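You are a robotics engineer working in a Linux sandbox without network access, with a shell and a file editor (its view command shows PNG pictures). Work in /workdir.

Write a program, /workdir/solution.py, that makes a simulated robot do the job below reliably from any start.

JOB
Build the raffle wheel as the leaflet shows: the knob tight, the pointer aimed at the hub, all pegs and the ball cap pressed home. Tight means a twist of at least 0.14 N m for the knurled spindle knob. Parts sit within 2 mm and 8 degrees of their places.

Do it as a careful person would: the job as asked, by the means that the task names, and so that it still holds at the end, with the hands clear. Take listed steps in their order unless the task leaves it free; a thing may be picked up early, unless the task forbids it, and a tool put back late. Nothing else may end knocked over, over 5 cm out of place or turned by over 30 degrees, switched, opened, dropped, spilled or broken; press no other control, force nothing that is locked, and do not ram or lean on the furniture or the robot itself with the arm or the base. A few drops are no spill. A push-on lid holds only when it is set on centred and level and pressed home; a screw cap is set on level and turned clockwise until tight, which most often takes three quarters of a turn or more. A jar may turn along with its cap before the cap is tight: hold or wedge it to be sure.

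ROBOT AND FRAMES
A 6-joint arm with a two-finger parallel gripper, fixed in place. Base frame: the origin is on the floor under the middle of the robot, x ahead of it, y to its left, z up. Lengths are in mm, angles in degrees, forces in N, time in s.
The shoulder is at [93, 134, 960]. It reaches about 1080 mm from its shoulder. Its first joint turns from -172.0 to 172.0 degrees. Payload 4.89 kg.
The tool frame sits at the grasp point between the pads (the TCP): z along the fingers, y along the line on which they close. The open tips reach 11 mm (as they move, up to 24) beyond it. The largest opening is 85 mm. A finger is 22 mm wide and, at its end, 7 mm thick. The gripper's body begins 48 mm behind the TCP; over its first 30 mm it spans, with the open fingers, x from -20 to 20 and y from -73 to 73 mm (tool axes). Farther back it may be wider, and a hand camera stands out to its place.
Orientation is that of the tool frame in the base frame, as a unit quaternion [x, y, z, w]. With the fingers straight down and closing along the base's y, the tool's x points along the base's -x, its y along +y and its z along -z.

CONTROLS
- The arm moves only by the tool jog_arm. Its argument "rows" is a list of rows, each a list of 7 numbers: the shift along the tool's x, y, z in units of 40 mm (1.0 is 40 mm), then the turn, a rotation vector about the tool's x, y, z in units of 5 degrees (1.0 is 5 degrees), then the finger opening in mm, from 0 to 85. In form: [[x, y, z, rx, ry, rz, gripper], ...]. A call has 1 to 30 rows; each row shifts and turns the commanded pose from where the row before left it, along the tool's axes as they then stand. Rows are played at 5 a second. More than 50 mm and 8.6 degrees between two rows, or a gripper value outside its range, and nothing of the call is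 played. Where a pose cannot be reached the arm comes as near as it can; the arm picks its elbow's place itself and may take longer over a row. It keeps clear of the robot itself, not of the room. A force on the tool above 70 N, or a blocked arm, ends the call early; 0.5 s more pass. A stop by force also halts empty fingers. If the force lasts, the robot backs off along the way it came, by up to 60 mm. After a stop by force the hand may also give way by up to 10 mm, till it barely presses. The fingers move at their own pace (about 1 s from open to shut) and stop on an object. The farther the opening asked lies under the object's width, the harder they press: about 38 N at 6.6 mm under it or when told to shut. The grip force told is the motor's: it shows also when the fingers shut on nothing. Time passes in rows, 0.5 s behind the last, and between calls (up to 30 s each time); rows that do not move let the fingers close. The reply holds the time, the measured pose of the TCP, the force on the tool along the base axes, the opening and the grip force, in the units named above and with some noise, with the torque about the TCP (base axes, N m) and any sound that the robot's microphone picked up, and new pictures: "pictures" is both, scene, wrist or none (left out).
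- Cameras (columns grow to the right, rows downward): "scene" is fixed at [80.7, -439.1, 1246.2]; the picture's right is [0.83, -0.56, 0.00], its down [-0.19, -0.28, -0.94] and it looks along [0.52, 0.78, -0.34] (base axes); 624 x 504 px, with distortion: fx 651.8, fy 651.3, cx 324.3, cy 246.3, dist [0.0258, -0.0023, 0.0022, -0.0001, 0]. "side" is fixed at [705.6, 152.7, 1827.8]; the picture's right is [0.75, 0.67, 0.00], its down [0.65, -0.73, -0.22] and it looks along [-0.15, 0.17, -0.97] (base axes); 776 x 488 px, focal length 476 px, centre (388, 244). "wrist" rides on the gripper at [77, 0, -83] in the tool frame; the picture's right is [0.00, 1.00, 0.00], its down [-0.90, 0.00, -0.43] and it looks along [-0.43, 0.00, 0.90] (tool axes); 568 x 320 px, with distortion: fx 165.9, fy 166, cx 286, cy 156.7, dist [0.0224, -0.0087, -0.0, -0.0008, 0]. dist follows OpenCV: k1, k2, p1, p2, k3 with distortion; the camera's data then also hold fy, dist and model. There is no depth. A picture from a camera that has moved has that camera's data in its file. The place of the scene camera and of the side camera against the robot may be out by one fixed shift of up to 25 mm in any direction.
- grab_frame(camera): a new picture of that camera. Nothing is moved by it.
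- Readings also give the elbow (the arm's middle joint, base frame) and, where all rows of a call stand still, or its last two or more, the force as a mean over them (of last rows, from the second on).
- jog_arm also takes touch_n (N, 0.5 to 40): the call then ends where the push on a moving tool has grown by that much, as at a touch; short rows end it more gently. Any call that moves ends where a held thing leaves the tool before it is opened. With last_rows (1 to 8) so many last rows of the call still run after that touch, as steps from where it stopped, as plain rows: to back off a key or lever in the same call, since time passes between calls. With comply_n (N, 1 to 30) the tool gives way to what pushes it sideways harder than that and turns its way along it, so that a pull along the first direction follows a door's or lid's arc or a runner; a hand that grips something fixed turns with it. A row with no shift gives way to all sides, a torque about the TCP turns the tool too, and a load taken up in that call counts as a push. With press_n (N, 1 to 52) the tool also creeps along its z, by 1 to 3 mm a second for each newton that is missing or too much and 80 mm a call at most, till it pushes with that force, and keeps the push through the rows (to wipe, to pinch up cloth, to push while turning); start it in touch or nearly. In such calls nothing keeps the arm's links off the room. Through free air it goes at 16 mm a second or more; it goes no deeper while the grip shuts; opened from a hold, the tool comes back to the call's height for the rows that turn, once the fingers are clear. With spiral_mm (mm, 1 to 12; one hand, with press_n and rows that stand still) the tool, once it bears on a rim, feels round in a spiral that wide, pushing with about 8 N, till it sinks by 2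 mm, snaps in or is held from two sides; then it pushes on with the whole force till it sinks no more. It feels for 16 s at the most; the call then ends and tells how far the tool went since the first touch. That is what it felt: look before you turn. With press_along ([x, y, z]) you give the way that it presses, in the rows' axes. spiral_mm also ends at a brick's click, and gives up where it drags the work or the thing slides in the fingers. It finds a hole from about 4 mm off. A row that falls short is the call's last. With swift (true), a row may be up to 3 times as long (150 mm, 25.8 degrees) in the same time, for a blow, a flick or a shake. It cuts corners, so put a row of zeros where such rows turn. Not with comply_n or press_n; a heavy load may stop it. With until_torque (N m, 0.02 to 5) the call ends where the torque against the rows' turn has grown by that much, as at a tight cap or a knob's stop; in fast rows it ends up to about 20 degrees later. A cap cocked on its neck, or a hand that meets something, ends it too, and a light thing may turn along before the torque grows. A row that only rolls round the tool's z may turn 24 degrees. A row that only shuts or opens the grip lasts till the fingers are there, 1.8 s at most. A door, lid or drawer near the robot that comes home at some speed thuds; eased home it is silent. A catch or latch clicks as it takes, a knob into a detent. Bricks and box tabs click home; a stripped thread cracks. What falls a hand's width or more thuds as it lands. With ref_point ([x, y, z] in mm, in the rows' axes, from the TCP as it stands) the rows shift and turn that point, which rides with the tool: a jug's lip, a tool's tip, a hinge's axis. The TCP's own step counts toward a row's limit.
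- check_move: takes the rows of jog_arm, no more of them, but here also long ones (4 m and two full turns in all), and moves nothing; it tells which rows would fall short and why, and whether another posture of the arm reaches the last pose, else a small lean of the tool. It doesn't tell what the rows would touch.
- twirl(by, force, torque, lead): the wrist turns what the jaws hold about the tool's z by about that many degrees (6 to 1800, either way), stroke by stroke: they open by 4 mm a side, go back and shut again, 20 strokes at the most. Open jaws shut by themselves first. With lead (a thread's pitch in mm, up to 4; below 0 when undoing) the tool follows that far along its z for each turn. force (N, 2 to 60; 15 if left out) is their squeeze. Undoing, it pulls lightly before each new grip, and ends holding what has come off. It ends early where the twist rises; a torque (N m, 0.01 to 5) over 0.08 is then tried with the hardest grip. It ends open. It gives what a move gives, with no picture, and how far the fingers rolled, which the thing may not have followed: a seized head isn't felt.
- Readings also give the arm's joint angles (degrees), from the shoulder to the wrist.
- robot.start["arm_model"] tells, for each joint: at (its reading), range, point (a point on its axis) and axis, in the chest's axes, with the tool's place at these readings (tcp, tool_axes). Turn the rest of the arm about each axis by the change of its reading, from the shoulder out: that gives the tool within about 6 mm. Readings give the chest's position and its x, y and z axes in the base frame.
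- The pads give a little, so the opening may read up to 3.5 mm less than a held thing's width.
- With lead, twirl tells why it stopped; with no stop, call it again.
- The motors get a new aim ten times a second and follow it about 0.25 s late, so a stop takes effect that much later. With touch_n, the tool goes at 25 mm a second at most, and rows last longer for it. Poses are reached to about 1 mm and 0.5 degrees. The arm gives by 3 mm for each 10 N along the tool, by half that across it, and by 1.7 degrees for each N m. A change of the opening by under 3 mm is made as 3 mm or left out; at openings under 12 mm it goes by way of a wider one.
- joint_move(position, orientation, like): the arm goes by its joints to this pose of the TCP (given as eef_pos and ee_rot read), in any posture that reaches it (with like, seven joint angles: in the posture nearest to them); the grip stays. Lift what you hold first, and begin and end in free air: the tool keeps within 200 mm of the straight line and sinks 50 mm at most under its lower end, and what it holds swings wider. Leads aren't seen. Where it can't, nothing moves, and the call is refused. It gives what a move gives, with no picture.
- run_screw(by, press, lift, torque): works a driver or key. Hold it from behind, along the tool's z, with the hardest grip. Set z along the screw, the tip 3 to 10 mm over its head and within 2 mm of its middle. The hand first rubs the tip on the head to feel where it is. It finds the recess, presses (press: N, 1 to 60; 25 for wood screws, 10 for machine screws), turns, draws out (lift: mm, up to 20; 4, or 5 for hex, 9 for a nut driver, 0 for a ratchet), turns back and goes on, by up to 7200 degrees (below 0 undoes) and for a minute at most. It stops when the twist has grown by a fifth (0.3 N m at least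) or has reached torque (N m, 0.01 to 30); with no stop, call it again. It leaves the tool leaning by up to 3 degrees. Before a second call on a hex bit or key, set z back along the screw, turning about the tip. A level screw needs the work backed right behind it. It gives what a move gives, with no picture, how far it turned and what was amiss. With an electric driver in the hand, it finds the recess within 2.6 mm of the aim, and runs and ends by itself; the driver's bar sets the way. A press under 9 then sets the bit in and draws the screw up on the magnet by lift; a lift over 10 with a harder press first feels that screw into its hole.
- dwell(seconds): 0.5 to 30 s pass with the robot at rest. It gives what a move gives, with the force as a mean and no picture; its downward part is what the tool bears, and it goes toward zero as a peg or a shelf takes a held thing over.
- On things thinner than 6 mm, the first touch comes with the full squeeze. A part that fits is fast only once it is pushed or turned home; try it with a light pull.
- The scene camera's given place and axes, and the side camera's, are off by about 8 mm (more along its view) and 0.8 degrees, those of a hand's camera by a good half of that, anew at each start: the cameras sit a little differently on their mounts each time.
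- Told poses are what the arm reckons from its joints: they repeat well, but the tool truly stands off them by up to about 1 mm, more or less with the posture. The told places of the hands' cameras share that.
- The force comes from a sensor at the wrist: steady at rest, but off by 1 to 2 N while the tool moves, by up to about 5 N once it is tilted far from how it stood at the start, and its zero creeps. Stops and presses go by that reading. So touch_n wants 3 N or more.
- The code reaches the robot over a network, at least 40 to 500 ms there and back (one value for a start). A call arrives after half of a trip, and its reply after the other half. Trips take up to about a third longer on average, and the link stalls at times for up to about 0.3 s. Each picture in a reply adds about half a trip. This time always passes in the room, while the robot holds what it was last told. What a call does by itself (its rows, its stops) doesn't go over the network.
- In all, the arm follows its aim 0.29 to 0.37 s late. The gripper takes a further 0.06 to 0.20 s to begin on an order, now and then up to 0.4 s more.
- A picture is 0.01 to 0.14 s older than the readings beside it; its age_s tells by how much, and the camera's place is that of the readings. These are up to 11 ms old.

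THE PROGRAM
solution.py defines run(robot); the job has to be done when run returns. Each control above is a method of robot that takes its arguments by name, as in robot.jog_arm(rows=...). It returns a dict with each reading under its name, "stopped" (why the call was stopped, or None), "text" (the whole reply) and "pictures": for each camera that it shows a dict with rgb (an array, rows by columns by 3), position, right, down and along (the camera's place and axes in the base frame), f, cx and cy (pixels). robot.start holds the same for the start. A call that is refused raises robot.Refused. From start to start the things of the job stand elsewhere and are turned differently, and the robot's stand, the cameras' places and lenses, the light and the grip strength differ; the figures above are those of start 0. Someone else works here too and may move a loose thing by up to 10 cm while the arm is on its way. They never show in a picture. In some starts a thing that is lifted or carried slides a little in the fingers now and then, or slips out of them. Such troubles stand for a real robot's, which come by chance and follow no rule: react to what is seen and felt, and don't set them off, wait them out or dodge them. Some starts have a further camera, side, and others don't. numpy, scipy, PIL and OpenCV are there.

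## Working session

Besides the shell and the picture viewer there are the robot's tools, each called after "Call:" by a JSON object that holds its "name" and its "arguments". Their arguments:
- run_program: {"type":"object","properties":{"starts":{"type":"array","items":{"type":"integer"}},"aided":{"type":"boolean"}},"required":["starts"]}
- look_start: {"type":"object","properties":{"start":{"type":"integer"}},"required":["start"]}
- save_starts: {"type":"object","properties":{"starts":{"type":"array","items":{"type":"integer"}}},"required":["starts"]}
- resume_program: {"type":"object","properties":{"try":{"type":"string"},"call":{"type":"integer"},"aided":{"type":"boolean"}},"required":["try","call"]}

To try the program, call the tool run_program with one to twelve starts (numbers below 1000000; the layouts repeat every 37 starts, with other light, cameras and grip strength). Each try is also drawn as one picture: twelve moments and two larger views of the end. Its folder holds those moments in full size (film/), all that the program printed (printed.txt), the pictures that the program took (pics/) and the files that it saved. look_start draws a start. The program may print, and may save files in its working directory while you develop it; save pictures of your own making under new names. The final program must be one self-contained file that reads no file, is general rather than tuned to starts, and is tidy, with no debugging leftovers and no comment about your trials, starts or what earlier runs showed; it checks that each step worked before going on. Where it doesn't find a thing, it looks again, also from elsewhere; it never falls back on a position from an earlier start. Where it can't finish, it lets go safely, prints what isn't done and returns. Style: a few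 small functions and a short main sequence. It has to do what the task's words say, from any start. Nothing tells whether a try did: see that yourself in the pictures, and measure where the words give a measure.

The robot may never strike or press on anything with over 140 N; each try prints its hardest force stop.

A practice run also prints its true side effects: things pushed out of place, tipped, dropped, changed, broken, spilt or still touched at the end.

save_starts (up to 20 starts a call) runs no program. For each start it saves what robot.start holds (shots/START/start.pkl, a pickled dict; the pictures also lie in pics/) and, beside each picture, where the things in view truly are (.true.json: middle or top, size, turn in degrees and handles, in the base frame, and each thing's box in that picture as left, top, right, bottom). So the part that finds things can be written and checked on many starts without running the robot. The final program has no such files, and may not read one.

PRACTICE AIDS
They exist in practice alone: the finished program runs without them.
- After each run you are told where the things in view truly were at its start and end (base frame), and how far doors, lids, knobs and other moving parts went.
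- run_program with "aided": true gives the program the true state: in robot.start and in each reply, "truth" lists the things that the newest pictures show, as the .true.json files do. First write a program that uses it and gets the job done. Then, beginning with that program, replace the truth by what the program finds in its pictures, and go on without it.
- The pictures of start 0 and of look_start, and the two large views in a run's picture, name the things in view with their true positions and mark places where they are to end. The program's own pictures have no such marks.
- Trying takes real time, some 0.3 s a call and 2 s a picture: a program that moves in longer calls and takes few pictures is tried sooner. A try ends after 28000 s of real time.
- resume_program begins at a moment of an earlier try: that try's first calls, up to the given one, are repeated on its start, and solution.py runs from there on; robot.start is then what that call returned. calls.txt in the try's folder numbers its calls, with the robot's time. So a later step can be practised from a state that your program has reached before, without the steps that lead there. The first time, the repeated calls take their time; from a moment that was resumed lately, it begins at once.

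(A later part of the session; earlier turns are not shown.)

```bash
cd /workdir && cat src/i_handle.py src/j_main.py
```

```text
# ---------------------------------------------------------------- picking up and laying down

def refresh(bench, views, thing, freedom=RESTING):
    """Measures a thing anew where it was last seen."""
    found = measure(bench, views, thing, freedom)
    dbg("  refresh", thing.kind, found.score, found.middle - thing.middle, turn_between(thing.pose, found.pose))
    if min(found.score, fit(views[-1:], found, ()).score + 0.1) < 0.4:
        raise Setback(f"the {thing.kind} is not where it was")
    bench.move(thing, found.pose @ inv(thing.pose))


def lower(arm, tool, force, stride):
    """Goes straight down to a pose, ending early at a touch; returns how far above the pose the tool is."""
    arm.glide(raised(tool, arm.pose[2, 3] - tool[2, 3] - 1.5), tool, stride=stride, touch_n=force)
    return arm.pose[2, 3] - tool[2, 3]


def reach_for(arm, bench, part, plan):
    """Brings the open fingers round a part, measuring its place on the way; beside a flat one they touch down."""
    arm.opening, views = widest_opening(bench.relief(without=part), part.pose @ plan.grip, plan.width), []
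    turn = 20 if part.lying or part.kind in SYMMETRY else FIXED
    for height, play in ((70, FIXED), (25, 0.5)):
        travel(arm, bench, raised(part.pose @ plan.grip, height), settle=0 if views else 6)
        views.append(arm.look())
        refresh(bench, views, part, (20, 20, play, FIXED, FIXED, turn))
    tool, tips = part.pose @ plan.grip, square(PAD, arm.opening / 2 + 7.5, fingertip(arm.opening))
    gap = carry(tool, tips)[:, 2].min() - part.foot
    depth = gap + 4 if gap < 4 else 0
    if lower(arm, raised(tool, 5), 6, 5) > 2 or lower(arm, raised(tool, -depth), 4, 1.3) > depth + 2:
        raise Setback(f"the fingers met something on their way to the {part.kind}")
    if depth and arm.reply["stopped"]:
        dbg("  touched", carry(arm.pose, tips)[:, 2].min() - part.foot, part.foot - bench.table)
        part.pose = raised(part.pose, np.clip(carry(arm.pose, tips)[:, 2].min() - part.foot, -1.5, 1.5))
        refresh(bench, views, part, (20, 20, FIXED, FIXED, FIXED, turn))
        if part.foot > bench.table + 10:  # closing fingers must not bear on another part
            arm.shift(UP * (fingertip(plan.width) - fingertip(arm.opening) + 1.3))


def holding(arm):
    return arm.held is not None and abs(arm.reply["width"] - arm.held_width) < 4


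def check_hold(arm):
    if not holding(arm):
        raise Setback(f"the {arm.held.kind} is not in the fingers")


def take_hold(arm, bench, part, plan):
    if plan.cost == np.inf:
        raise NoWay(f"there was no room to grip the {part.kind}")
    reach_for(arm, bench, part, plan)
    arm.fingers(0)
    arm.held = Thing(part.kind, pose(turn=turn_between(arm.pose, part.pose @ plan.grip) * (0, 1, 0)) @ inv(plan.grip))
    arm.held.pose[::2, 3] = (inv(arm.pose) @ part.pose)[::2, 3]  # across the pads the fingers centre and square it
    arm.taken_from, arm.held_width = part.pose, plan.width
    dbg("  grip", arm.reply["width"], arm.reply["force"], (arm.pose - part.pose @ plan.grip)[:3, 3])
    check_hold(arm)


def pick_up(arm, bench, part, plan):
    """Lifts a part if the hand can get to it, and tells whether it did."""
    try:
        take_hold(arm, bench, part, plan)
    except NoWay:
        return False
    bench.things.remove(part)
    if part.foot < bench.table + 3:
        bench.vacated.append(part.middle)
    if not arm.shift(UP * 16, stride=5, touch_n=18):
        let_go(arm, bench, part)
        raise Setback(f"the {part.kind} did not come along")
    return True


def let_go(arm, bench, placed=None):
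    """Opens and rises; placed is the part as it now rests."""
    arm.fingers(max(widest_opening(bench.relief(), arm.pose, arm.held_width), arm.opening))
    arm.held = None
    bench.things += [placed] if placed else []
    arm.shift(UP * 8, UP * 30, stride=12)


def put_down(arm, bench, rest):
    tool = rest @ inv(arm.held.pose)
    travel(arm, bench, raised(tool, 14), settle=6)
    lower(arm, raised(tool, -1), 5, 2)
    check_hold(arm)
    bench.vacated = [place for place in bench.vacated if norm(place - rest[:3, 3]) > 50]
    let_go(arm, bench, Thing(arm.held.kind, rest))


def nudge(arm, bench, part):
    stroke = best_nudge(bench, part)
    dbg(" nudge", stroke and (stroke[0][:3, 3], stroke[-1][:3, 3], stroke[0][:3, 0]))
    if stroke:
        arm.opening = 0
        bench.tried.append(stroke[0][:3, 3])
        travel(arm, bench, raised(stroke[0], 25), settle=6)
        if lower(arm, stroke[0], 5, 3) < 2:
            arm.glide(stroke[-1], stride=2, touch_n=6)
        arm.shift(UP * 40, stride=10)


# ---------------------------------------------------------------- building in

def look_past_load(arm):
    """Notes whether the part has slid in the fingers, and returns the picture with the part masked."""
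    check_hold(arm)
    view = arm.look()
    from_hand = copy(view)
    from_hand.pose = inv(arm.pose) @ view.pose
    swivel, least = (FIXED, 2.2) if arm.held.kind in SAG else (3, 1.2)  # degrees, and pixels that count as a slide
    play = (1.5, FIXED, 1.5, FIXED, swivel, FIXED)
    score = fit([from_hand], arm.held, ()).score
    drops = (0, 6, 12) if score < 0.35 and arm.held.kind != "peg" else (0,)  # little shows of a held peg
    starts = [replace(arm.held, pose=pose(-drop * arm.pose[2, :3] * (1, 0, 1)) @ arm.held.pose) for drop in drops]
    found = surest(fit([from_hand], start, reaches, play) for start in starts for reaches in (NEAR, FAR))
    before, after = (from_hand.project(np.vstack(thing.solids)) for thing in (arm.held, found))
    dbg("  in hand", score, found.score, norm(after - before, axis=1).mean(), found.middle - arm.held.middle, turn_between(np.eye(4), found.pose @ inv(arm.held.pose))[1])
    if found.score > max(score + 0.1, 0.4) and norm(after - before, axis=1).mean() > least:
        dbg("  SLID")
        slide, arm.held = norm(found.middle - arm.held.middle), found
        if found.kind == "knob" and slide > 1.8:
            raise Setback("the knob has slid too far in the fingers to be screwed on")
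    for solid in arm.held.solids:
        view.hide(carry(arm.pose, solid))
    return view


def vantage(arm, bench, tool, point):
    """A tool pose shifted sideways to where the camera looks most steeply on a point, past hand and load."""
    view = look_past_load(arm)
    shifts = level_grid((0, 0, 0), 200, 20).reshape(-1, 3)
    marks = carry(arm.pose @ inv(tool), point + circle(12, 0) - shifts[:, None])
    hidden = 1 - sample(view.clear, view.project(marks)).mean(1)
    aslant = norm((tool @ inv(arm.pose) @ view.pose)[:2, 3] + shifts[:, :2] - point[:2], axis=1)
    tools = [pose(shift) @ tool for shift in shifts]
    cost = bench.relief(wary=True).cost(tools, arm.reply["width"], 20, arm.held)[0]
    return tools[np.argmin(cost + 3000 * hidden + aslant + 0.3 * norm(shifts, axis=1))]


def fit_pin(view, base, kind):
    shifts = level_grid((0, 0, 0), 1.5, 1.5).reshape(-1, 3)
    return surest(fit([view], Thing(kind, pose(shift) @ base.pose), NEAR, SLIDING) for shift in shifts)


def find_pin(bench, view, kind):
    """Measures the base by its outline, and more finely by the top of the spindle or the post."""
    base = bench.one("base")
    seen = measure(bench, [deepcopy(view)], base)
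    pin = surest(fit_pin(view, start, kind) for start in (base, seen))
    dbg("  pin", pin.score, (pin.pose - base.pose)[:3, 3], "base", seen.score, (seen.pose - base.pose)[:3, 3])
    if seen.score < 0.4 and pin.score < 0.53:
        raise Setback("the base is not where it was")
    bench.move(base, (pin if pin.score > 0.35 else seen).pose @ inv(base.pose))


def line_up(arm, bench, holder, seat):
    """Measures the seat and holds the part just over it; returns the tool's pose for the part at home."""
    pin = PINS.get(arm.held.kind)
    entry = SOLIDS[pin][-1][:, 2].max() - seat[2, 3] if pin else SHANK  # how far up the part meets its seat

    def tool():
        return holder.pose @ seat @ inv(arm.held.pose)

    home = (holder.pose @ seat)[:3, 3]
    travel(arm, bench, vantage(arm, bench, raised(tool(), bench.table + 95 - home[2]), home + UP * entry), settle=6)
    view = look_past_load(arm)
    if pin:
        find_pin(bench, view, pin)
    else:
        refresh(bench, [view], holder, ROCKING)
    travel(arm, bench, raised(tool(), entry + 8), settle=6, guarded=True)
    views = [view, look_past_load(arm)]
    if not pin:
        refresh(bench, views, holder, ROCKING)
    return tool()


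def slides_on(arm, tool, kind):
    """Lowers a loose part: the knob as far as its thread, a thin one only till the fingertips are nearly down."""
    end, enough = {"collar": (2, 8), "wheel": (-2, 2.2), "washer": (1.5, 3.5), "knob": (0, 9.5)}.get(kind, (-2, 4))
    for force in (5, 9):
        height = end + lower(arm, raised(tool, end), force + 3 * (kind == "wheel"), 2.5)
        dbg("   slide", force, height, arm.reply["force"])
        if height < enough:
            return True
    return False


def press(arm, tool, limit, deepest):
    """Goes down step by step till the part snaps in or resists; returns how far it sank under load."""
    unloaded, heights, push = arm.reply["force"][2], [], 0
    while push < limit and arm.pose[2, 3] > tool[2, 3] + deepest and "snap" not in arm.heard and len(heights) < 25:
        if not arm.shift(-UP * np.clip((limit + 1 - push) / 4, 1.1, 2.5)):
            break
        push = arm.reply["force"][2] - unloaded
        heights += [arm.pose[2, 3]] * bool(heights or push > 2.5)
        dbg("   press", limit, arm.pose[2, 3] - tool[2, 3], push, arm.heard)
    return np.ptp(heights or [0])


def sinks_in(arm, tool, kind):
    """Tries a peg or the cap with a push that cannot slide it in the fingers; if it enters, it is pushed on."""
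    force, doubt, beyond = (22, 4.5, 1) if arm.held else (48, 2.5, 3)
    unloaded = arm.reply["force"][2]
    if press(arm, tool, 8, -1) < 1.5 and arm.pose[2, 3] - tool[2, 3] > SHANK - SAG[kind] - doubt:
        return False
    press(arm, tool, force, -SAG[kind] - beyond)
    if kind == "cap" and "snap" not in arm.heard and arm.reply["force"][2] < unloaded + 3:
        raise Setback("the cap did not meet its pin")
    return True


def press_top(arm, bench, part):
    """Presses on a part's top with the shut fingertips."""
    top = carry(part.pose, UP * SOLIDS[part.kind][-1][:, 2].max())
    choices = list(product(range(0, 360, 30), (0, 15)))
    tools = [hand_pose(top, yaw, lean) @ pose(-UP * fingertip(0)) for yaw, lean in choices]
    cost, joints = bench.relief(without=part).cost(tools, 0, 50)
    cost += [9 * lean for _, lean in choices] + 0.2 * np.nan_to_num(np.abs(joints - arm.joints).max(1))
    arm.opening, tool = 0, tools[np.argmin(cost + CHANCE.uniform(0, 20, len(tools)))]
    travel(arm, bench, raised(tool, 10), settle=6, guarded=True)
    sinks_in(arm, tool, part.kind)
    arm.shift(UP * 40, stride=10)


def straighten(arm, bench, peg):
    """Shuts the fingers on a peg that has jammed aslant, half way home."""
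    peg.pose = raised(peg.pose, SHANK / 2)
    take_hold(arm, bench, peg, best_grip(arm, bench.relief(without=peg), peg, peg.pose[None]))
    let_go(arm, bench)
    peg.pose = raised(peg.pose, -SHANK / 2)


def press_home(arm, bench, part):
    home = part.pose
    for _ in range(4):
        press_top(arm, bench, part)
        if "snap" in arm.heard:
            part.pose = home
            return
        if part.kind == "peg":
            straighten(arm, bench, part)
    raise Setback(f"the {part.kind} did not snap home")


def tighten(arm):
    """Screws the held knob down till the wrist feels it tight; the hand, which creeps as it regrips, is set back."""
    start, pitch, thread = arm.pose, 1.25, 7
    for turns in range(2, 14, 2):
        arm.reply = arm.robot.twirl(by=720, force=15, torque=0.2, lead=pitch)
        dbg("   twirl", arm.reply["stopped"], (arm.pose - start)[:3, 3])
        if arm.reply["stopped"]:
            break
        arm.opening = arm.reply["width"]
        arm.shift((start - arm.pose)[:3, 3] - UP * min(pitch * turns, thread), stride=2, touch_n=5)
    if "torque asked" not in str(arm.reply["stopped"]):
        raise Setback("the knob did not get tight")


def likeliest_offset(expected, misses, scale):
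    """Where the seat most likely is, along and across the hand, given the offsets at which the part caught."""
    offsets = level_grid(expected, 3 * scale, 0.2 * scale).reshape(-1, 3)
    odds = np.exp(-norm((offsets - expected) / (1.5, 1.1, 1) / scale, axis=1) ** 2)
    for miss in misses:
        odds *= 1 - 0.9 * np.exp(-norm((offsets - miss) / scale, axis=1) ** 2)
    return offsets[odds.argmax()]


def feel_home(arm, bench, holder, seat):
    """Takes the held part home; where it catches, it is lifted off and tried a little to the side."""
    kind, misses = arm.held.kind, []
    goes_home, scale = (sinks_in, 1) if kind in SAG else (slides_on, 0.7)
    for _ in range(10):
        tool = line_up(arm, bench, holder, seat)
        above, axes = arm.pose[2, 3] - tool[2, 3], level(yaw=heading(tool[:, 1]) - 90)[:3, :3]
        expected = arm.offsets.setdefault((kind, round(tool[2, 0] / 0.4)), np.zeros(3))
        aim = pose(axes @ likeliest_offset(expected, misses, scale)) @ tool
        for drop in (3, 4.7, 6.5):  # each step corrects the side error that the last one left
            arm.glide(raised(aim, above - drop), stride=2)
        offset = ((arm.pose - tool) @ arm.held.pose)[:3, 3] @ axes * (1, 1, 0)
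        dbg("   aimed", ((arm.pose - aim) @ arm.held.pose)[:3, 3])
        arm.heard = ""
        is_home = goes_home(arm, aim, kind)
        dbg("   try", offset[0], offset[1], is_home, ((arm.pose - aim) @ arm.held.pose)[:3, 3], arm.reply["force"])
        check_hold(arm)
        if is_home:
            expected += (offset - expected) / (2 if misses else 4)
            return
        misses.append(offset)
        arm.shift(UP * (tool[2, 3] + above - arm.pose[2, 3]), stride=6)
    raise Setback(f"the {kind} did not go home")


def confirm(arm, bench, part):
    """Looks whether a loose-fitting part sits on its pin, as the base may have been shifted at the last moment."""
    view, base = arm.look(), bench.one("base")
    seen, pin = fit([view], part), fit_pin(view, base, PINS[part.kind])
    under = pin if pin.score > 0.5 else fit([hide_others(bench, view, base)], base)
    dbg("  confirm", seen.score, pin.score, under.score, (seen.pose - under.pose @ pose(SEATS[part.kind]))[:3, 3], turn_between(part.pose, seen.pose)[2])
    if min(seen.score, under.score) < 0.3 or apart(seen.pose, under.pose @ pose(SEATS[part.kind])) > 6:
        raise Setback(f"the {part.kind} was not seen in its place")


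def build_in(arm, bench, holder, seat):
    """Fits the held part; it counts as built in only once that has been felt, heard or seen."""
    feel_home(arm, bench, holder, seat)
    part = Thing(arm.held.kind, holder.pose @ seat)
    if part.kind == "knob":
        tighten(arm)
    let_go(arm, bench, part)
    if part.kind in SAG and "snap" not in arm.heard:
        press_home(arm, bench, part)
    if part.kind not in ("knob", *SAG):
        confirm(arm, bench, part)
    part.on = holder


def fasten_in_place(arm, bench, part):
    """Finishes a knob or cap that is on its pin already, as pulling it off might lift the base."""
    base, arm.heard = bench.one("base"), ""
    if part.kind == "knob":
        take_hold(arm, bench, part, best_delivery(arm, bench.relief(without=part), part, part.pose[None]))
        tighten(arm)
        let_go(arm, bench)
    part.pose = base.pose @ pose(SEATS[part.kind])
    if part.kind == "cap":
        press_home(arm, bench, part)
    part.on = base


def make_room_for_pointer(arm, bench):
    """Turns the wheel by its hub, if need be, till the pointer's tongue fits between two pegs."""
    base, wheel = bench.one("base"), bench.one("wheel")
    for _ in range(3):
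        refresh(bench, [look_at(arm, bench, wheel.middle)], wheel, ROCKING)
        error = wrap(heading(base.pose[:, 0]) - heading(wheel.pose[:, 0]), 30)
        dbg("  wheel off by", error)
        if abs(error) < 7:
            return
        plan = best_grip(arm, bench.relief(without=wheel), wheel, wheel.pose[None] @ level(yaw=error))
        take_hold(arm, bench, wheel, plan)
        motion = about(wheel.middle, np.r_[0, 0, 0, 0, 0, error])
        arm.follow([motion @ arm.pose], touch_n=8)
        bench.move(wheel, motion)
        let_go(arm, bench)
    raise Setback("a peg stands in the pointer's way")


def advance(arm, bench, kind):
    """Builds in one part of a kind, or lays it where it can be gripped for that. Stray pegs come first."""
    if kind == "pointer":
        make_room_for_pointer(arm, bench)
    holder, seats = homes(bench, kind)
    loose = bench.loose(kind)
    for part in sorted(loose, key=lambda part: (part.on is not None, part.foot < bench.table + 10, -part.score)):
        if kind in ("knob", "cap") and part.upright and apart(part.pose, holder.pose @ seats[0]) < 4:
            return fasten_in_place(arm, bench, part)
        plan = best_delivery(arm, bench.relief(without=part), part, holder.pose @ seats)
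        dbg(kind, part.middle, part.lying, "cost", plan.cost)
        if pick_up(arm, bench, part, plan):
            return build_in(arm, bench, holder, inv(holder.pose) @ plan.goal)
        plan = best_stopover(arm, bench, part, holder.pose @ seats)
        dbg(" stopover", plan.cost)
        if pick_up(arm, bench, part, plan):
            return put_down(arm, bench, plan.goal)
    if not loose:
        raise Setback(f"no {kind} was found")
    nudge(arm, bench, CHANCE.choice(loose))
    raise Setback(f"there was no room to grip the {kind}")


# ---------------------------------------------------------------- the job

ATTEMPTS = 8  # at each step
PATIENCE = 8000  # seconds for the whole job


def free_hand(arm, bench):
    """Lays down what the hand holds, and rises."""
    try:
        if holding(arm):
            return put_down(arm, bench, arm.taken_from)
    except (Setback, arm.robot.Refused) as setback:
        print(f"Could not lay the part down: {setback}")
    let_go(arm, bench)


def run(robot):
    arm, bench = Arm(robot), Bench()
    setbacks, surveyed = [], False
    while (steps := bench.steps_left()) and setbacks.count(steps) < ATTEMPTS and arm.reply["time_s"] < PATIENCE:
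        try:
            if not arm.errors.all():
                get_bearings(arm, bench, len(setbacks))
            if not surveyed:
                survey(arm, bench, len(setbacks))
                surveyed = True
            else:
                advance(arm, bench, steps[0])
        except (Setback, robot.Refused) as setback:
            print(f"Setback: {setback}")
            dbg("SETBACK", setback)
            setbacks, surveyed = setbacks + [steps], False
            free_hand(arm, bench)
    arm.shift(UP * 60)
    print(f"Not done: {', '.join(bench.steps_left())}" if bench.steps_left() else "The raffle wheel is built.")
```

```bash
cd /workdir && cat src/h_plan.py src/b_kit.py
```

```text
# ---------------------------------------------------------------- choosing a grip

SLACKS = (12, 8, 5)  # by how much the open fingers are wider than the part, as far as there is room
LEANS = (-55, -45, -30, -15, 0, 15, 30, 45, 55)
CHANCE = np.random.default_rng(0)  # so that a second attempt differs from the first


@dataclass
class Hold:
    penalty: float
    along: float  # the point on the part's axis
    room: float  # how far below that point the fingers reach
    width: float
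    yaws: np.ndarray
    leans: tuple = LEANS
    inset: float = None  # of that point from the pads' edge, if not as far as from their tip


@dataclass
class Plan:
    cost: float = np.inf
    grip: np.ndarray = None  # the tool's pose in the part's frame
    width: float = 0.0
    goal: np.ndarray = None  # where the part is taken


def cheapest(plans):
    return min(plans, key=lambda plan: plan.cost, default=Plan())


def symmetry(kind):
    """The turns about its axis that leave a part as good as it was."""
    return [level(yaw=yaw) for yaw in range(0, 360, SYMMETRY.get(kind, 15))]


def holds(part):
    """Ways to hold a part. Where there is no room beside a lying one, it is pinched end to end."""
    along, room, width, _ = GRIPS[part.kind]
    yaws, radius = heading(part.pose[:, 2]) + np.array([0, 180]), width / 2 - 1.2
    if abs(part.pose[2, 2]) > 0.998:
        yaws = heading(part.pose[:, 0]) + np.arange(0, 360, {"pointer": 180, "pillar": 90}.get(part.kind, 15))
    if not part.lying:
        return [Hold(0, along, room, width, yaws)]
    room, length = min(room, radius), SOLIDS[part.kind][-1][:, 2].max()
    across = [Hold(100 * (1 - share), share * along, room, width, yaws) for share in (1, 0.75, 0.45)]
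    endwise = Hold(80, length / 2, room, length, yaws + 90)
    askew = replace(endwise, penalty=130, yaws=np.r_[yaws + 80, yaws + 100])
    by_the_edge = [replace(hold, penalty=hold.penalty + 30, leans=(-15, -4, 4, 15), inset=4.5)
                   for hold in (across[0], endwise)]
    by_the_tips = Hold(200, along, radius, width, yaws, (-45, 45), np.sqrt(2) * radius - 3.5)
    return [*across, endwise, *by_the_edge, askew, by_the_tips]


def grasps(part, hold, lean):
    """Tool poses that hold a part in the lowest corner of the pads; they share the slant of a leaning part."""
    sin, cos = abs(np.sin(np.radians(lean))), np.cos(np.radians(lean))
    inset = hold.inset or min(PAD, hold.room / (2 * sin + 1e-9))
    in_pad = np.array([np.sign(lean) * (PAD - inset), 0, fingertip(hold.width) - (hold.room - inset * sin) / cos])
    slant = np.degrees(np.arcsin(np.cross(UP, part.pose[:3, 2]))) * part.upright
    frame = pose(carry(part.pose, UP * hold.along), slant)
    return np.array([frame @ hand_pose(np.zeros(3), yaw, lean) @ pose(-in_pad) for yaw in hold.yaws])


def awkwardness(relief, kind, width, tools):
    """Besides being cramped, a tool pose is awkward when it leans otherwise than suits the kind of part."""
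    cost, joints = relief.cost(tools, width + min(SLACKS), 80)
    cost += 70 * np.abs(tools[:, 2, 0] + np.sin(np.radians(GRIPS[kind][3]))) + CHANCE.uniform(0, 6, len(tools))
    cost -= 120 * (kind in PINS) * tools[:, 2, 0].clip(max=0)  # a lowered camera sees the pins badly
    return cost, np.nan_to_num(joints)


def out_of_sight(relief, part, tools):
    """Whether something hides a part from the camera on the way down to each of the tool poses."""
    sights = tools[:, :3] @ np.r_[CAMERA, 1] + UP * 50 - part.middle
    return relief.depth(part.middle + sights[:, None] * np.linspace(0.05, 0.6, 25)[:, None], 0) > 0


def best_grip(arm, relief, part, goals, upright=False):
    """The easiest way to take a part to any of the goals."""
    best = Plan()
    for hold, lean in ((hold, lean) for hold in holds(part) for lean in ([0] if upright else hold.leans)):
        if hold.penalty > best.cost:
            continue
        tools = grasps(part, hold, lean)
        costs, joints = awkwardness(relief, part.kind, hold.width, tools)
        costs += hold.penalty + 120 * out_of_sight(relief, part, tools) + 0.1 * np.abs(joints - arm.joints).max(1)
        for pick in np.argsort(costs)[:2]:
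            grip = inv(part.pose) @ tools[pick]
            ends = goals @ grip
            usable = (ends[:, 2, 2] < -0.45) & (np.abs(ends[:, 2, 1]) < 0.1)
            if costs[pick] < best.cost and usable.any():
                totals, end_joints = awkwardness(relief, part.kind, hold.width, ends[usable])
                totals = 1.5 * totals + costs[pick] + 0.1 * np.abs(end_joints - joints[pick]).max(1)
                best = cheapest([best, Plan(totals.min(), grip, hold.width, goals[usable][totals.argmin()])])
    return best


def widest_opening(relief, tool, width):
    """The opening that leaves as much room outside the fingers as between them and the part."""
    free = [slack for slack in SLACKS[:-1] if relief.depth(carry(tool, hand_points(width + slack)), slack // 2) < 0]
    return width + max(free, default=SLACKS[-1])


def homes(bench, kind):
    """What a kind is fitted to, and the poses on that in which it is home."""
    if kind != "peg":
        return bench.one("base"), pose(SEATS[kind]) @ symmetry(kind)
    wheel = bench.one("wheel")
    seats = [pose(hole - SHANK * UP) for hole in WHEEL_HOLES]
    pegs = [peg for peg in bench.all(kind) if peg.on is wheel]
    empty = [seat for seat in seats if all(apart(peg.pose, wheel.pose @ seat) > 20 for peg in pegs)]
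    return wheel, np.vstack([seat @ symmetry(kind) for seat in empty])


def best_delivery(arm, relief, part, goals):
    """The easiest way straight home; only a peg is taken there from lying, and the knob is held for turning."""
    if part.kind != "peg" and not part.upright:
        return Plan()
    return best_grip(arm, relief, part, goals, part.kind == "knob")


def best_stopover(arm, bench, part, goals):
    """The easiest way to lay a part, where something lay before, so that it can be taken on from there.

    A toppled part is stood up; where that cannot be done at once, it is first laid on its side with room round it.
    """
    relief, best = bench.relief(without=part), Plan()
    tilts = (90,) if part.kind == "peg" else (0,) if part.upright else (0, 90)
    for tilt, place, yaw in product(tilts, [part.middle, *bench.vacated], range(0, 360, 45)):
        rest, stood = (at_rest(part.kind, np.r_[place[:2], bench.table], yaw, angle) for angle in (tilt, 0))
        if relief.depth(np.vstack(rest.solids), 12) < 1:
            onward = best_delivery(arm, relief, rest, goals).cost
            if tilt and part.kind != "peg":
                onward = 1000 + best_grip(arm, relief, rest, stood.pose @ symmetry(part.kind)).cost
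            if onward < best.cost:
                plan = best_grip(arm, relief, part, rest.pose @ symmetry(part.kind))
                best = cheapest([best, replace(plan, cost=plan.cost + onward)])
    return best


def strokes(part):
    """Strokes of the shut fingertips against a part, each with where it takes the part and with a penalty."""
    points, axis = np.vstack(part.solids), part.pose[:3, 2] * part.lying
    runs = [(course, 45) for course in range(0, 360, 15)] + [(course, 100) for course in (-5, 0, 5, 175, 180, 185)]
    for (course, run), aside, turn, lean in product(runs, (0, -5, 5, -9, 9), range(0, 360, 90), (0, -30)):
        way, across = level(yaw=heading(axis) + course)[:3, :2].T
        behind = part.middle + aside * across - way * (((part.middle - points) @ way).max() + PAD + 5)
        tool = hand_pose(behind, heading(way) + turn, lean) @ pose((PAD / 2 * bool(lean), 0, -fingertip(0)))
        tool = raised(tool, part.foot + 2.5 - carry(tool, hand_points(0))[:, 2].min())
        end = part.middle + (run - 7) * unit(way - 0.8 * axis * (axis @ way))  # it rolls more easily than it slides
        yield [pose(way * done) @ tool for done in np.linspace(0, run, run // 11)], end, run + 3 * abs(aside) - 6 * lean


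def best_nudge(bench, part):
    """The stroke that pushes a part to where it has most room, away from the table's edge and unlike earlier ones."""
    def cost(stroke, end, penalty):
        crowding = (relief.height(end + surroundings, 6) > part.foot + 3).mean()
        penalty += 250 * bench.tries_at(stroke[0][:3, 3]) + CHANCE.uniform(0, 20)
        return relief.cost(stroke, 0, 50)[0].max() + 800 * crowding + penalty

    relief, ground = bench.relief(without=part), bench.ground(0)
    surroundings = np.vstack([circle(1, 0) * radius for radius in (0, 15, 30, 60)])
    choices = [(cost(stroke, end, penalty), stroke) for stroke, end, penalty in strokes(part) if ground.height(end, 0)]
    return min([(np.inf, None)] + choices, key=lambda choice: choice[0])[1]


# ---------------------------------------------------------------- the kit

# A thing's frame lies at its foot, on its bore, with z up as it is built in. The base's x runs from spindle to post.
BASE_TOP, DISC_TOP, POST_X, SHANK = 20.4, 11.5, 150, 9
WHEEL_HOLES = np.array([carry(level(yaw=15 + 30 * k), (98, 0, DISC_TOP)) for k in range(12)])
RACK_HOLES = np.array([(x, y, 15) for x in (-69, -23, 23, 69) for y in (-46, 0, 46)], float)
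ORDER = ["collar", "wheel", "washer", "knob"] + 12 * ["peg"] + ["pillar", "pointer", "cap"]
SEATS = {"collar": (0, 0, 20.4), "wheel": (0, 0, 30.4), "washer": (0, 0, 62.4), "knob": (0, 0, 68),
         "pillar": (POST_X, 0, 20.4), "pointer": (POST_X, 0, 50.4), "cap": (POST_X, 0, 60.4)}
PINS = {kind: "post" if x else "spindle" for kind, (x, _, _) in SEATS.items()}
SAG = {"peg": 4, "cap": 0}  # the parts that snap in, and how far their seat gives way under the push
SYMMETRY = {"pointer": 360, "pillar": 90, "wheel": 30}  # the other parts are round
TILTS = {  # at which a small part can come to rest, the usual one first; the least mistakable parts lead
    "collar": (0, 90), "pointer": (0,), "pillar": (0, 90), "knob": (0, 47, 90, 180),
    "washer": (0,), "cap": (0, 84, 180), "peg": (90,),
}
GRIPS = {  # how high on its axis a part is held, how far below that the fingers reach, its width, and the best lean
    "collar": (7, 6, 32, 0), "wheel": (24, 10, 40, 0), "washer": (4, 3, 30, 0), "knob": (11.5, 7, 30, 0),
    "peg": (28, 14, 12, -35), "pillar": (21, 12, 26, -5), "pointer": (7, 6, 26, 0), "cap": (14, 8, 18, -20),
}

SOLIDS = {  # convex pieces
    "base": [block(155, 125, 0, BASE_TOP, 25), lathe((5, 20), (5, 67)), lathe((4, 67), (4, 79), (3, 80)),
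             block(4.8, 4.8, 20, 60, POST_X), lathe((3.6, 60), (3.6, 68)) + (POST_X, 0, 0)],
    "rack": [block(88, 65, 0, 15)],
    "collar": [lathe((16, 0), (16, 10))],
    "wheel": [lathe((110, 0), (110, DISC_TOP)), lathe((20, DISC_TOP), (20, 32))],
    "washer": [lathe((15, 0), (15, 5))],
    "knob": [lathe((9, 0), (9, 6.5)), lathe((15, 6.5), (15, 16.5), (8, 19.2), (1, 20))],
    "peg": [lathe((2.2, 0), (3, 1), (3, SHANK)), lathe((6, SHANK), (6, 24), (5.6, 31.5), (4.3, 33))],
    "pillar": [block(13, 13, 0, 30)],
    "pointer": [block(13, 13, 0, 10), np.vstack([block(0, 9.5, 0, 10, -13), block(0, 3.5, 0, 10, -36)]),
                block(11.5, 1.2, 0, 10, -47.5)],
    "cap": [lathe((7.5, 0), (7.5, 9)),
            lathe(*[(9 * np.cos(a), 14 + 9 * np.sin(a)) for a in np.linspace(-0.6, 1.5, 9)])],
    "fingers": [np.array([(i * x, side * y, z) for i in (1, -1) for y in (43.3, 49.4)  # wide open, in the tool frame
                          for x, z in ((9.3, 11), (11.4, 0), (11.4, -26))]) for side in (1, -1)],
    "spindle": [lathe((5, 66.5), (4.5, 68)), lathe((3.5, 68), (3.5, 80))],  # its bright top only
    "post": [block(4.8, 4.8, 59, 59.5, POST_X), lathe((3.6, 59.5), (3.6, 69)) + (POST_X, 0, 0)],
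}
MARKS = {  # lines on upper faces
    "base": [],
    "rack": [circle(3.6, z, x, y) for x, y, z in RACK_HOLES],
    "collar": [circle(6, 10)],
    "wheel": [circle(2.75, z, x, y) for x, y, z in WHEEL_HOLES]
             + [hole * [(0.35, 0.35, 1), (0.94, 0.94, 1)] for hole in WHEEL_HOLES],
    "washer": [circle(5.4, 5)],
    "pillar": [square(5.5, 5.5, 30)],
    "pointer": [square(5.5, 5.5, 10)],
    "spindle": [circle(3.3, 80)],
    "post": [circle(3.5, 69, POST_X)],
}
UNDERSIDES = {"knob": [circle(9, 0), circle(4, 0)], "cap": [circle(3.8, 0)], "pillar": [square(5.5, 5.5, 0)]}


@dataclass(eq=False)
class Thing:
    kind: str
    pose: np.ndarray
    score: float = 0.0
    on: object = None  # the Thing that it is fitted to

    @property
    def solids(self):
        sunk = self.kind == "peg" and self.on is not None
        return [carry(self.pose, solid) for solid in SOLIDS[self.kind][sunk:]]

    @property
    def upright(self):
        return self.pose[2, 2] > 0.7

    @property
    def upside_down(self):
        return self.pose[2, 2] < -0.7

    @property
    def lying(self):
        return abs(self.pose[2, 2]) < 0.7

    @property
    def built_in(self):
        return self.on is not None and self.on.kind != "rack"

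    @property
    def foot(self):
        return np.vstack(self.solids)[:, 2].min()

    @property
    def middle(self):
        points = np.vstack(SOLIDS[self.kind])
        return carry(self.pose, (points.min(0) + points.max(0)) / 2)

    def over(self, place):
        """The same thing, slid level till its middle is over a place."""
        return Thing(self.kind, pose((place - self.middle) * (1, 1, 0)) @ self.pose)


def at_rest(kind, place, yaw, tilt):
    """A thing on a level top, with its middle over a place."""
    thing = Thing(kind, level(yaw=yaw) @ pose(turn=(0, -tilt, 0)))
    return Thing(kind, pose(place - np.r_[thing.middle[:2], thing.foot]) @ thing.pose)
```

```bash
cd /workdir && ls runs/042_start391 runs/043_start391 | head -30; grep -E "try|SETBACK|cal" runs/043_start391/printed.txt | cut -c1-170 | head -120
```

```text
runs/042_start391:
calls.txt
film
film.png
pics
printed.txt
solution.py

runs/043_start391:
bench.pkl
bench1.pkl
calls.txt
dbg.txt
film
film.png
pics
printed.txt
rec.pkl
solution.py
state.pkl
```

```bash
cd /workdir && cat src/c_arm.py src/d_view.py
```

```text
# ---------------------------------------------------------------- the arm

SHOULDER = np.array([60.0, 0.0, 960.0])  # on the first joint's axis
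UPPER_ARM, FOREARM, SIDESTEP, WRIST, HAND = 425.0, 392.0, 134.0, 100.0, 242.1
JOINT_RANGE = np.array([[-106, -10, 10, -60, 20, -174], [102, 108, 160, 268, 160, 174]])
PAD = 11  # half a finger's width
CAMERA = np.array([77, 0, -83])  # in the tool frame


def forward(joints):
    q1, q2, q3, q4, q5, q6 = np.radians(joints)
    out, side = np.array([np.cos(q1), np.sin(q1), 0]), np.array([-np.sin(q1), np.cos(q1), 0])
    upper, fore, link = (np.sin(a) * out + np.cos(a) * UP for a in (q2, q2 + q3, q2 + q3 - q4 + np.pi / 2))
    z = np.sin(q5) * np.cross(side, link) + np.cos(q5) * side
    x = np.sin(q6) * np.cross(link, z) - np.cos(q6) * link
    place = SHOULDER + UPPER_ARM * upper + FOREARM * fore + SIDESTEP * side + WRIST * link + HAND * z
    return np.vstack([np.column_stack([x, np.cross(z, x), z, place]), (0, 0, 0, 1)])


def postures(tools):
    """For an array of tool poses: the joint angles (nan where out of reach) and points along wrist and forearm."""
    x, z = tools[:, :3, 0], tools[:, :3, 2]
    wrist = tools[:, :3, 3] - HAND * z - SHOULDER
    with np.errstate(invalid="ignore"):
        q1 = np.arctan2(wrist[:, 1], wrist[:, 0]) - np.arcsin(SIDESTEP / norm(wrist[:, :2], axis=1))
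        out = np.column_stack([np.cos(q1), np.sin(q1), 0 * q1])
        side = np.cross(UP, out)
        pitch = np.arctan2(-(z * out).sum(1), -z[:, 2])
        link = np.cos(pitch)[:, None] * out - np.sin(pitch)[:, None] * UP
        end = wrist - WRIST * link - SIDESTEP * side
        q3 = np.arccos(((end ** 2).sum(1) - UPPER_ARM ** 2 - FOREARM ** 2) / (2 * UPPER_ARM * FOREARM))
    q2 = np.arctan2((end * out).sum(1), end[:, 2]) - np.arctan2(FOREARM * np.sin(q3), UPPER_ARM + FOREARM * np.cos(q3))
    q6 = np.arctan2((x * np.cross(link, z)).sum(1), -(x * link).sum(1))
    joints = np.degrees(np.column_stack([q1, q2, q3, q2 + q3 - pitch, np.arccos((z * side).sum(1)), q6]))
    within = ((joints > JOINT_RANGE[0]) & (joints < JOINT_RANGE[1])).all(1) & ((wrist * out).sum(1) > 120)
    joints[~within] = np.nan
    elbow = UPPER_ARM * (np.sin(q2)[:, None] * out + np.cos(q2)[:, None] * UP)
    links = [wrist + 60 * z, wrist - 20 * z, wrist - WRIST * link, end + 60 * side, end, 0.7 * end + 0.3 * elbow]
    return joints, np.nan_to_num(np.stack(links, 1)) + SHOULDER


def fingertip(opening):
    """How far the fingers reach beyond the grasp point."""
    return np.interp(opening, (14, 30, 45, 60, 85), (24.5, 24.0, 22.2, 18.8, 11.3))


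def hand_boxes(opening):
    """Fingers, body and camera as (x, y, z) ranges in the tool frame."""
    gap, tip = opening / 2, fingertip(opening)
    finger = [((-PAD, PAD), (gap, gap + 7.5), (tip - 38, tip)),
              ((-7.5, 7.5), (gap + 2, gap + 12), (tip - 10, tip - 5)),
              ((-7.5, 7.5), (gap + 2, gap + 15), (tip - 19, tip - 10)),
              ((-14, 14), (gap + 2, gap + 15), (tip - 45, tip - 19)),
              ((-20, 20), (gap + 2, gap + 30), (tip - 62, tip - 42)),
              ((-20, 20), (4 + gap / 2, 62 + gap / 4), (-78, tip - 62))]
    mirrored = [(x, (-y[1], -y[0]), z) for x, y, z in finger]
    body = [((-40, 40), (-42, 42), (-150, -72)),
            ((-60, -35), (-30, 30), (-120, -70)),
            ((40, 101), (-19, 19), (-113, -75))]
    return finger + mirrored + body


def trued(joints, errors):
    """The small motion that takes a told pose to the real one, given the zero errors of four joints."""
    return forward(joints + np.r_[0, errors[6:], 0]) @ inv(forward(joints))


class Arm:
    def __init__(self, robot):
        self.robot, self.reply = robot, robot.start
        self.mount = inv(self.told) @ View(robot.start["pictures"]["wrist"]).pose  # the camera in the tool frame
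        self.errors = np.zeros(10)  # of the camera's mount (shift, turn) and of four joints' zeros
        self.opening, self.heard = 85.0, ""
        self.held = None  # a Thing, with its pose in the tool frame
        self.held_width, self.taken_from = 0.0, None
        self.offsets = {}  # for each kind and lean: how far off their aim the parts went home

    @property
    def joints(self):
        return np.delete(self.reply["joint angles"], 2)

    @property
    def told(self):
        return pose(self.reply["eef_pos"], Rotation.from_quat(self.reply["ee_rot"]).as_rotvec(degrees=True))

    @property
    def pose(self):
        return trued(self.joints, self.errors) @ self.told

    def play(self, steps, **options):
        """Plays steps (shift and turn in the tool's axes); tells whether they all ran."""
        rows = [[*(np.asarray(step) / (40, 40, 40, 5, 5, 5)).tolist(), float(self.opening)] for step in steps]
        for first in range(0, len(rows), 30):
            self.reply = self.robot.jog_arm(rows=rows[first:first + 30], **options)
            self.heard += str(self.reply.get("heard", ""))
            if self.reply["stopped"] or "out of reach" in self.reply["text"]:
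                return False
        return True

    def follow(self, path, stride=45.0, **options):
        steps, here = [], self.pose
        for goal in path:
            count = int(max(norm(goal[:3, 3] - here[:3, 3]) / stride, norm(turn_between(here, goal)) / 8.4)) + 1
            shift, turn = (goal[:3, 3] - here[:3, 3]) / count, turn_between(here, goal) / count
            for _ in range(count):
                steps.append(np.r_[shift @ here[:3, :3], turn])
                here = here @ pose(steps[-1][:3], turn)
        return self.play(steps, **options)

    def shift(self, *legs, **options):
        return self.follow([pose(total) @ self.pose for total in np.cumsum(legs, axis=0)], **options)

    def glide(self, *goals, **options):
        """Shifts the load's foot or the fingertips through poses; the wrist would stick on a slight turn."""
        tip = self.held.pose[:3, 3] if self.held else UP * fingertip(self.opening)
        return self.follow([pose(carry(goal, tip) - carry(self.pose, tip)) @ self.pose for goal in goals], **options)

    def fingers(self, opening):
        self.opening = opening
        self.play([np.zeros(6)])

    def look(self):
        picture = self.robot.grab_frame(camera="wrist")["pictures"]["wrist"]
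        return View(picture, self)


# ---------------------------------------------------------------- pictures

EDGE_COLOURS = np.array([[0.25, 0.25, 0.25], [1, -1, 0], [0.5, 0.5, -1]], np.float32)  # hue counts more than shade
NEAR, FAR = (3, 2, 1.5, 1), (7, 4, 2.5, 1.5, 1)  # within how many pixels the rounds of a fit look for edges
FIXED = 0.01
RESTING = (20, 20, FIXED, FIXED, FIXED, 20)  # how far a fit may shift a thing along x, y and z, and turn it about them
ROCKING = (20, 20, 0.5, 0.3, 0.3, 20)
SLIDING = (2, 2, FIXED, FIXED, FIXED, FIXED)


class View:
    """One picture with its camera; in the hand camera's, the fingers are masked."""

    def __init__(self, picture, arm=None):
        self.rgb = picture["rgb"].astype(np.float32)
        fx, fy = picture["f"], picture.get("fy", picture["f"])
        self.lens = np.array([[fx, 0, picture["cx"]], [0, fy, picture["cy"]], [0, 0, 1]])
        self.dist = np.array(picture.get("dist", np.zeros(5)), float)
        axes = Rotation.from_matrix(np.column_stack([picture[axis] for axis in ("right", "down", "along")]))
        self.pose = pose(picture["position"], axes.as_rotvec(degrees=True))
        self.clear = np.pad(np.ones(np.subtract(self.rgb.shape[:2], 8), np.float32), 4)
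        if arm:
            self.joints, self.told = arm.joints, arm.told @ arm.mount
            self.correct(arm.errors)
            for box in hand_boxes(arm.reply["width"])[:-3] + [((-23, 23), (-40, 40), (-60, -48))]:
                self.hide(carry(arm.pose, list(product(*box))))

    def correct(self, errors):
        self.pose = trued(self.joints, errors) @ self.told @ pose(errors[:3], errors[3:6])
        return self

    def hide(self, solid):
        hull = cv2.convexHull(self.project(solid).round().astype(np.int32))
        cv2.polylines(cv2.fillConvexPoly(self.clear, hull, 0), [hull], True, 0, 3)

    def project(self, points):
        local = (points - self.pose[:3, 3]) @ self.pose[:3, :3]
        x, y = (local[..., i] / np.maximum(local[..., 2], 1) for i in (0, 1))
        k1, k2, p1, p2, k3 = self.dist
        r2 = np.minimum(x * x + y * y, 4.5)
        gain = 1 + r2 * (k1 + r2 * (k2 + r2 * k3)) + 2 * np.clip(p1 * y + p2 * x, -0.1, 0.1)
        return np.stack([x * gain + p2 * r2, y * gain + p1 * r2], -1) * self.lens.diagonal()[:2] + self.lens[:2, 2]

    def rays(self, pixels):
        flat = cv2.undistortPoints(np.array(pixels, float).reshape(-1, 1, 2), self.lens, self.dist)[:, 0]
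        return unit(np.column_stack([flat, np.ones(len(flat))]) @ self.pose[:3, :3].T)

    def from_above(self, grid):
        """The colours at a grid of points, and where they are in view."""
        pixels = self.project(grid)
        return sample(self.rgb, pixels), sample(self.clear, pixels) > 0.9


def sample(image, pixels):
    where = np.array(pixels, np.float32, ndmin=3).clip(-9, 9999)
    return cv2.remap(image, where, None, cv2.INTER_CUBIC).reshape(pixels.shape[:-1] + image.shape[2:])


def level_grid(middle, reach, cell):
    steps = np.arange(-reach, reach + cell / 2, cell)
    return np.stack(np.meshgrid(steps, steps, [0.0]), -1)[:, :, 0] + middle


def outline(view, thing):
    """Points on a thing's silhouette and marks that it does not hide itself, with their normals in the picture."""
    solids = thing.solids
    rims = [solid[cv2.convexHull(view.project(solid).astype(np.float32), returnPoints=False)[:, 0]] for solid in solids]
    lines = [np.vstack([rim, rim[:1]]) for rim in rims]
    facing = unit(view.pose[:3, 3] - thing.pose[:3, 3]) @ thing.pose[:3, 2]
    if abs(facing) > 0.1:
        lines += [carry(thing.pose, mark) for mark in (MARKS if facing > 0 else UNDERSIDES).get(thing.kind, ())]
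    points, normals, owners = [], [], []
    for owner, line in enumerate(lines):
        pixels = view.project(line)
        legs = np.diff(pixels, axis=0)
        run = np.r_[0, np.cumsum(norm(np.diff(pixels.clip(-100, 700), axis=0), axis=1) + 1e-6)]
        count = int(np.clip(run[-1] / 1.5, 6, 400 if thing.kind == "base" else 150))
        leg, part = np.divmod(np.interp((np.arange(count) + 0.5) * run[-1] / count, run, np.arange(len(run))), 1)
        leg = leg.astype(int)
        points.append(line[leg] + part[:, None] * (line[leg + 1] - line[leg]))
        normals.append(unit(legs[leg, ::-1] * (1, -1)))
        owners.append(np.full(count, owner))
    points, normals, owners = np.vstack(points), np.vstack(normals), np.concatenate(owners)
    pixels, shown = view.project(points), np.ones(len(points), bool)
    in_front = (owners >= len(solids)) & (facing < 0 or thing.kind in PINS.values())
    for owner, line in enumerate(lines[:len(solids)]):
        corners = view.project(line)
        outward = unit(np.diff(corners, axis=0)[:, ::-1] * (1, -1))
        covered = (pixels @ outward.T - (corners[1:] * outward).sum(1)).max(1) < 0.3
        if owner or thing.kind not in MARKS:  # what rises from a marked first piece shows against it
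            shown &= ~covered | (owners == owner) | in_front
    return points[shown], normals[shown]


def find_edges(view, pixels, normals, reach, flatten):
    """How far along each normal the strongest colour edge lies, and whether there is one."""
    along = np.arange(-reach - 0.75, reach + 0.8, 0.25)
    colours = sample(view.rgb, pixels[:, None] + normals[:, None] * along[:, None])
    colours = colours @ EDGE_COLOURS.T * (150 / (np.abs(colours).mean(2, keepdims=True) + 8)) ** flatten
    slope, along = norm(colours[:, 4:] - colours[:, :-4], axis=2), along[3:-3]
    before, here, after = slope[:, :-2], slope[:, 1:-1], slope[:, 2:]
    peaks = here * (here >= before) * (here > after) * (1 - 0.4 * (along / reach) ** 2)
    best = np.arange(len(peaks)), peaks.argmax(1)
    fine = 0.125 * (before - after)[best] / np.minimum((before - 2 * here + after)[best], -1e-6)
    return along[best[1]] + fine.clip(-0.2, 0.2), peaks[best] > 5


def match(view, thing, reach):
    """Outline points with an edge near them, their normals, those edges' pixels, and the count of points in view."""
    points, normals = outline(view, thing)
    pixels = view.project(points)
    seen = sample(view.clear, pixels) > 0.9
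    offset, found = find_edges(view, pixels, normals, reach, 0.75 if thing.kind == "peg" else 0.3)
    use = seen & found
    return points[use], normals[use], (pixels + normals * offset[:, None])[use], seen


def misfit(view, matched, motion=np.eye(4)):
    points, normals, edges, _ = matched
    return ((view.project(carry(motion, points)) - edges) * normals).sum(1)


def about(middle, change):
    """The motion by a shift and a turn (six numbers) about a point."""
    return pose(middle + change[:3], change[3:]) @ pose(-middle)


def ranked(things):
    return sorted(things, key=lambda thing: -thing.score)


def surest(things):
    return max(things, key=lambda thing: thing.score, default=None)


def fit(views, thing, reaches=NEAR, freedom=RESTING):
    """The thing moved onto the edges in the pictures; its score is the share of its outline that lies on them."""
    thing, total = replace(thing), np.zeros(6)
    stiffness = np.diag(1 / np.square(freedom))
    for reach in reaches:
        matches = [(view, match(view, thing, reach)) for view in views]
        middle, change = thing.solids[-1].mean(0), np.zeros(6)
        gaps = [np.concatenate([misfit(*pair, about(middle, probe)) for pair in matches])
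                for probe in np.eye(7, 6) * 0.1]
        slopes = (np.array(gaps[:6]) - gaps[6]) / 0.1
        for scale in (reach, reach / 2, reach / 4):
            weighted = slopes / (1 + ((gaps[6] + change @ slopes) / scale) ** 2)
            change = -np.linalg.solve(weighted @ slopes.T + stiffness, weighted @ gaps[6] + stiffness @ total)
        thing.pose, total = about(middle, change) @ thing.pose, total + change
    matches = [(view, match(view, thing, 2.2)) for view in views]
    seen = np.concatenate([matched[3] for _, matched in matches])
    on_edge = sum(np.clip(1.5 - 1.25 * np.abs(misfit(*pair)), 0, 1).sum() for pair in matches)
    return replace(thing, score=on_edge / max(seen.sum(), min(0.7 * len(seen) / len(views), 60)))
```

```bash
cd /workdir && grep -E "try |SETBACK|calib|errors" runs/043_start391/dbg.txt | cut -c1-170 | head -90; echo; cat runs/042_start391/printed.txt | head -50
```

```text
[107 194]    try -0.72 -0.14 True [ 0.2  -0.16  1.47] [-0.4, 0.1, 0.2]
[128 232]    try 0.35 -0.12 True [ 0.36 -0.13  0.8 ] [-1.3, -4.1, 0.3]
[149 263]    try 0.42 0.22 True [-0.38 -0.21  1.31] [0.1, -0.3, 0.2]
[170 295]    try -0.22 -0.44 True [-0.32 -0.29  7.26] [-0.2, 0.1, -2.0]
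[200 508]    try -0.56 -0.28 False [ 0.13 -0.29  4.83] [1.0, -1.0, 10.2]
[215 527]    try 0.8 1.07 False [-0.49 -0.29  4.92] [1.3, -0.4, 9.7]
[231 547]    try 0.81 -1.29 False [0.44 0.96 5.48] [1.0, -0.2, 9.4]
[246 566]    try 0.51 -0.11 False [0.1  0.09 5.58] [0.3, -0.3, 9.9]
[272 597]    try -0.7 1.5 True [-0.92  0.83 -4.36] [0.9, 0.0, 30.0]
[327 697]    try 0.13 -0.17 True [-0.29  0.51 -5.02] [-0.2, -1.8, 7.4]
[351 732]    try -0.46 0.44 False [ 0.85 -0.07  5.41] [-0.6, -0.9, 7.1]
[370 753]    try -0.15 -0.46 True [ 0.92  0.46 -2.83] [0.4, 1.2, 6.6]
[394 788]    try -0.74 -0.34 False [ 0.37 -0.44  5.05] [-1.4, -0.5, 7.5]
[411 807]    try 0.04 -0.64 False [ 0.32 -0.39  2.73] [1.3, 0.2, 7.4]
[427 825]    try 1.01 -0.31 False [ 0.62 -0.79  5.01] [0.9, 0.9, 8.4]
[442 843]    try 0.53 0.37 False [ 0.05 -0.58  5.36] [-2.5, -2.1, 7.3]
[457 859]    try -0.37 0.56 False [ 0.11 -1.09  5.47] [-2.7, -2.0, 7.6]
[472 877]    try -1.68 -0.26 False [ 0.23 -0.52  5.88] [-2.2, -2.1, 7.7]
[487 894]    try -1.18 -1.15 False [ 0.48 -0.27  5.76] [0.3, 0.5, 7.3]
[503 911]    try 0.89 -0.69 False [ 1.35 -0.24  4.75] [-0.1, 0.3, 7.6]
[518 928]    try -1.36 0.87 False [ 0.8  -1.09  5.73] [-0.3, 0.1, 6.9]
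[533 946]    try 2.3 -0.51 False [-0.24 -1.53  5.53] [-1.8, -0.2, 7.7]
[534 947] SETBACK the peg did not go home
[609 1071]    try -0.78 -0.5 True [ 0.3  -0.64 -1.89] [-1.5, 0.1, 8.5]
[639 1111]    try -0.14 -0.72 True [ 1.36  1.01 -2.77] [0.4, 0.1, 14.2]
[668 1151]    try 0.89 -0.17 True [ 1.14 -0.06 -2.7 ] [0.0, -1.0, 14.5]
[692 1187]    try -1.21 0.01 False [-0.87  0.64  6.36] [-2.8, 1.0, 8.9]
[712 1210]    try -0.53 0.35 True [ 0.2   0.55 -2.41] [-1.7, 1.4, 9.7]
[742 1251]    try -0.02 -0.14 True [ 0.04  0.55 -3.31] [-3.1, 1.3, 13.5]
[768 1287]    try -0.22 -0.15 False [-0.07  0.37  3.02] [-2.3, -0.3, 6.6]
[783 1304]    try 0.3 0.4 False [-0.07  0.36  5.13] [-2.4, 0.2, 6.9]
[799 1323]    try -1.24 -0.45 False [-0.52 -0.09  5.41] [-2.6, -0.3, 7.4]
[821 1347]    try 1.23 -0.48 True [ 0.14 -0.6  -3.66] [-3.2, 0.2, 11.0]
[846 1383]    try 0.45 0.74 False [ 1.39 -0.58  4.71] [-1.5, -2.5, 6.4]
[866 1405]    try 0.39 0.01 True [ 1.15 -0.01 -3.29] [-1.4, -0.1, 7.8]
[890 1441]    try 0.44 0.19 False [ 0.11 -0.42  4.61] [-2.2, -1.4, 6.5]
[912 1467]    try 0.91 -0.84 True [ 0.51 -0.93 -3.07] [0.2, 0.0, 9.4]
[938 1504]    try 0.14 0.06 False [ 1.09 -0.43  4.41] [-0.8, -1.0, 8.1]
[955 1524]    try 1.08 -1.53 False [0.73 0.9  4.54] [0.7, 0.0, 7.5]
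[971 1542]    try 2.16 -0.61 False [-0.34 -0.23  5.43] [-0.7, -1.1, 6.8]
[987 1560]    try 1.11 -0.74 False [ 0.02 -0.19  5.43] [-1.6, -1.8, 8.1]
[1007 1582]    try -0.8 -0.35 True [ 0.48 -0.63 -3.61] [-0.4, -1.5, 7.3]
[1028 1618]    try 0.04 0.75 True [ 0.03 -0.35  0.06] [-1.0, 0.3, 5.1]
[1051 1651]    try 0.05 0.52 True [ 0.52 -0.17  0.12] [-1.3, -0.6, 3.4]
[1075 1684]    try -0.28 1.25 False [ 0.29 -0.73  7.48] [-4.6, 0.2, 7.6]
[1096 1708]    try -0.52 -0.38 True [-0.83  0.62  0.24] [-5.6, 1.8, 20.8]

Setback: the base is not where it was
Setback: the peg did not snap home
Setback: the peg is not in the fingers
Setback: the peg is not in the fingers
Setback: there was no room to grip the peg
Setback: there was no room to grip the peg
Setback: there was no room to grip the peg
Setback: there was no room to grip the peg
Setback: there was no room to grip the peg
Setback: there was no room to grip the peg
Setback: there was no room to grip the peg
Setback: there was no room to grip the peg
Not done: peg, pillar, pointer, cap
```

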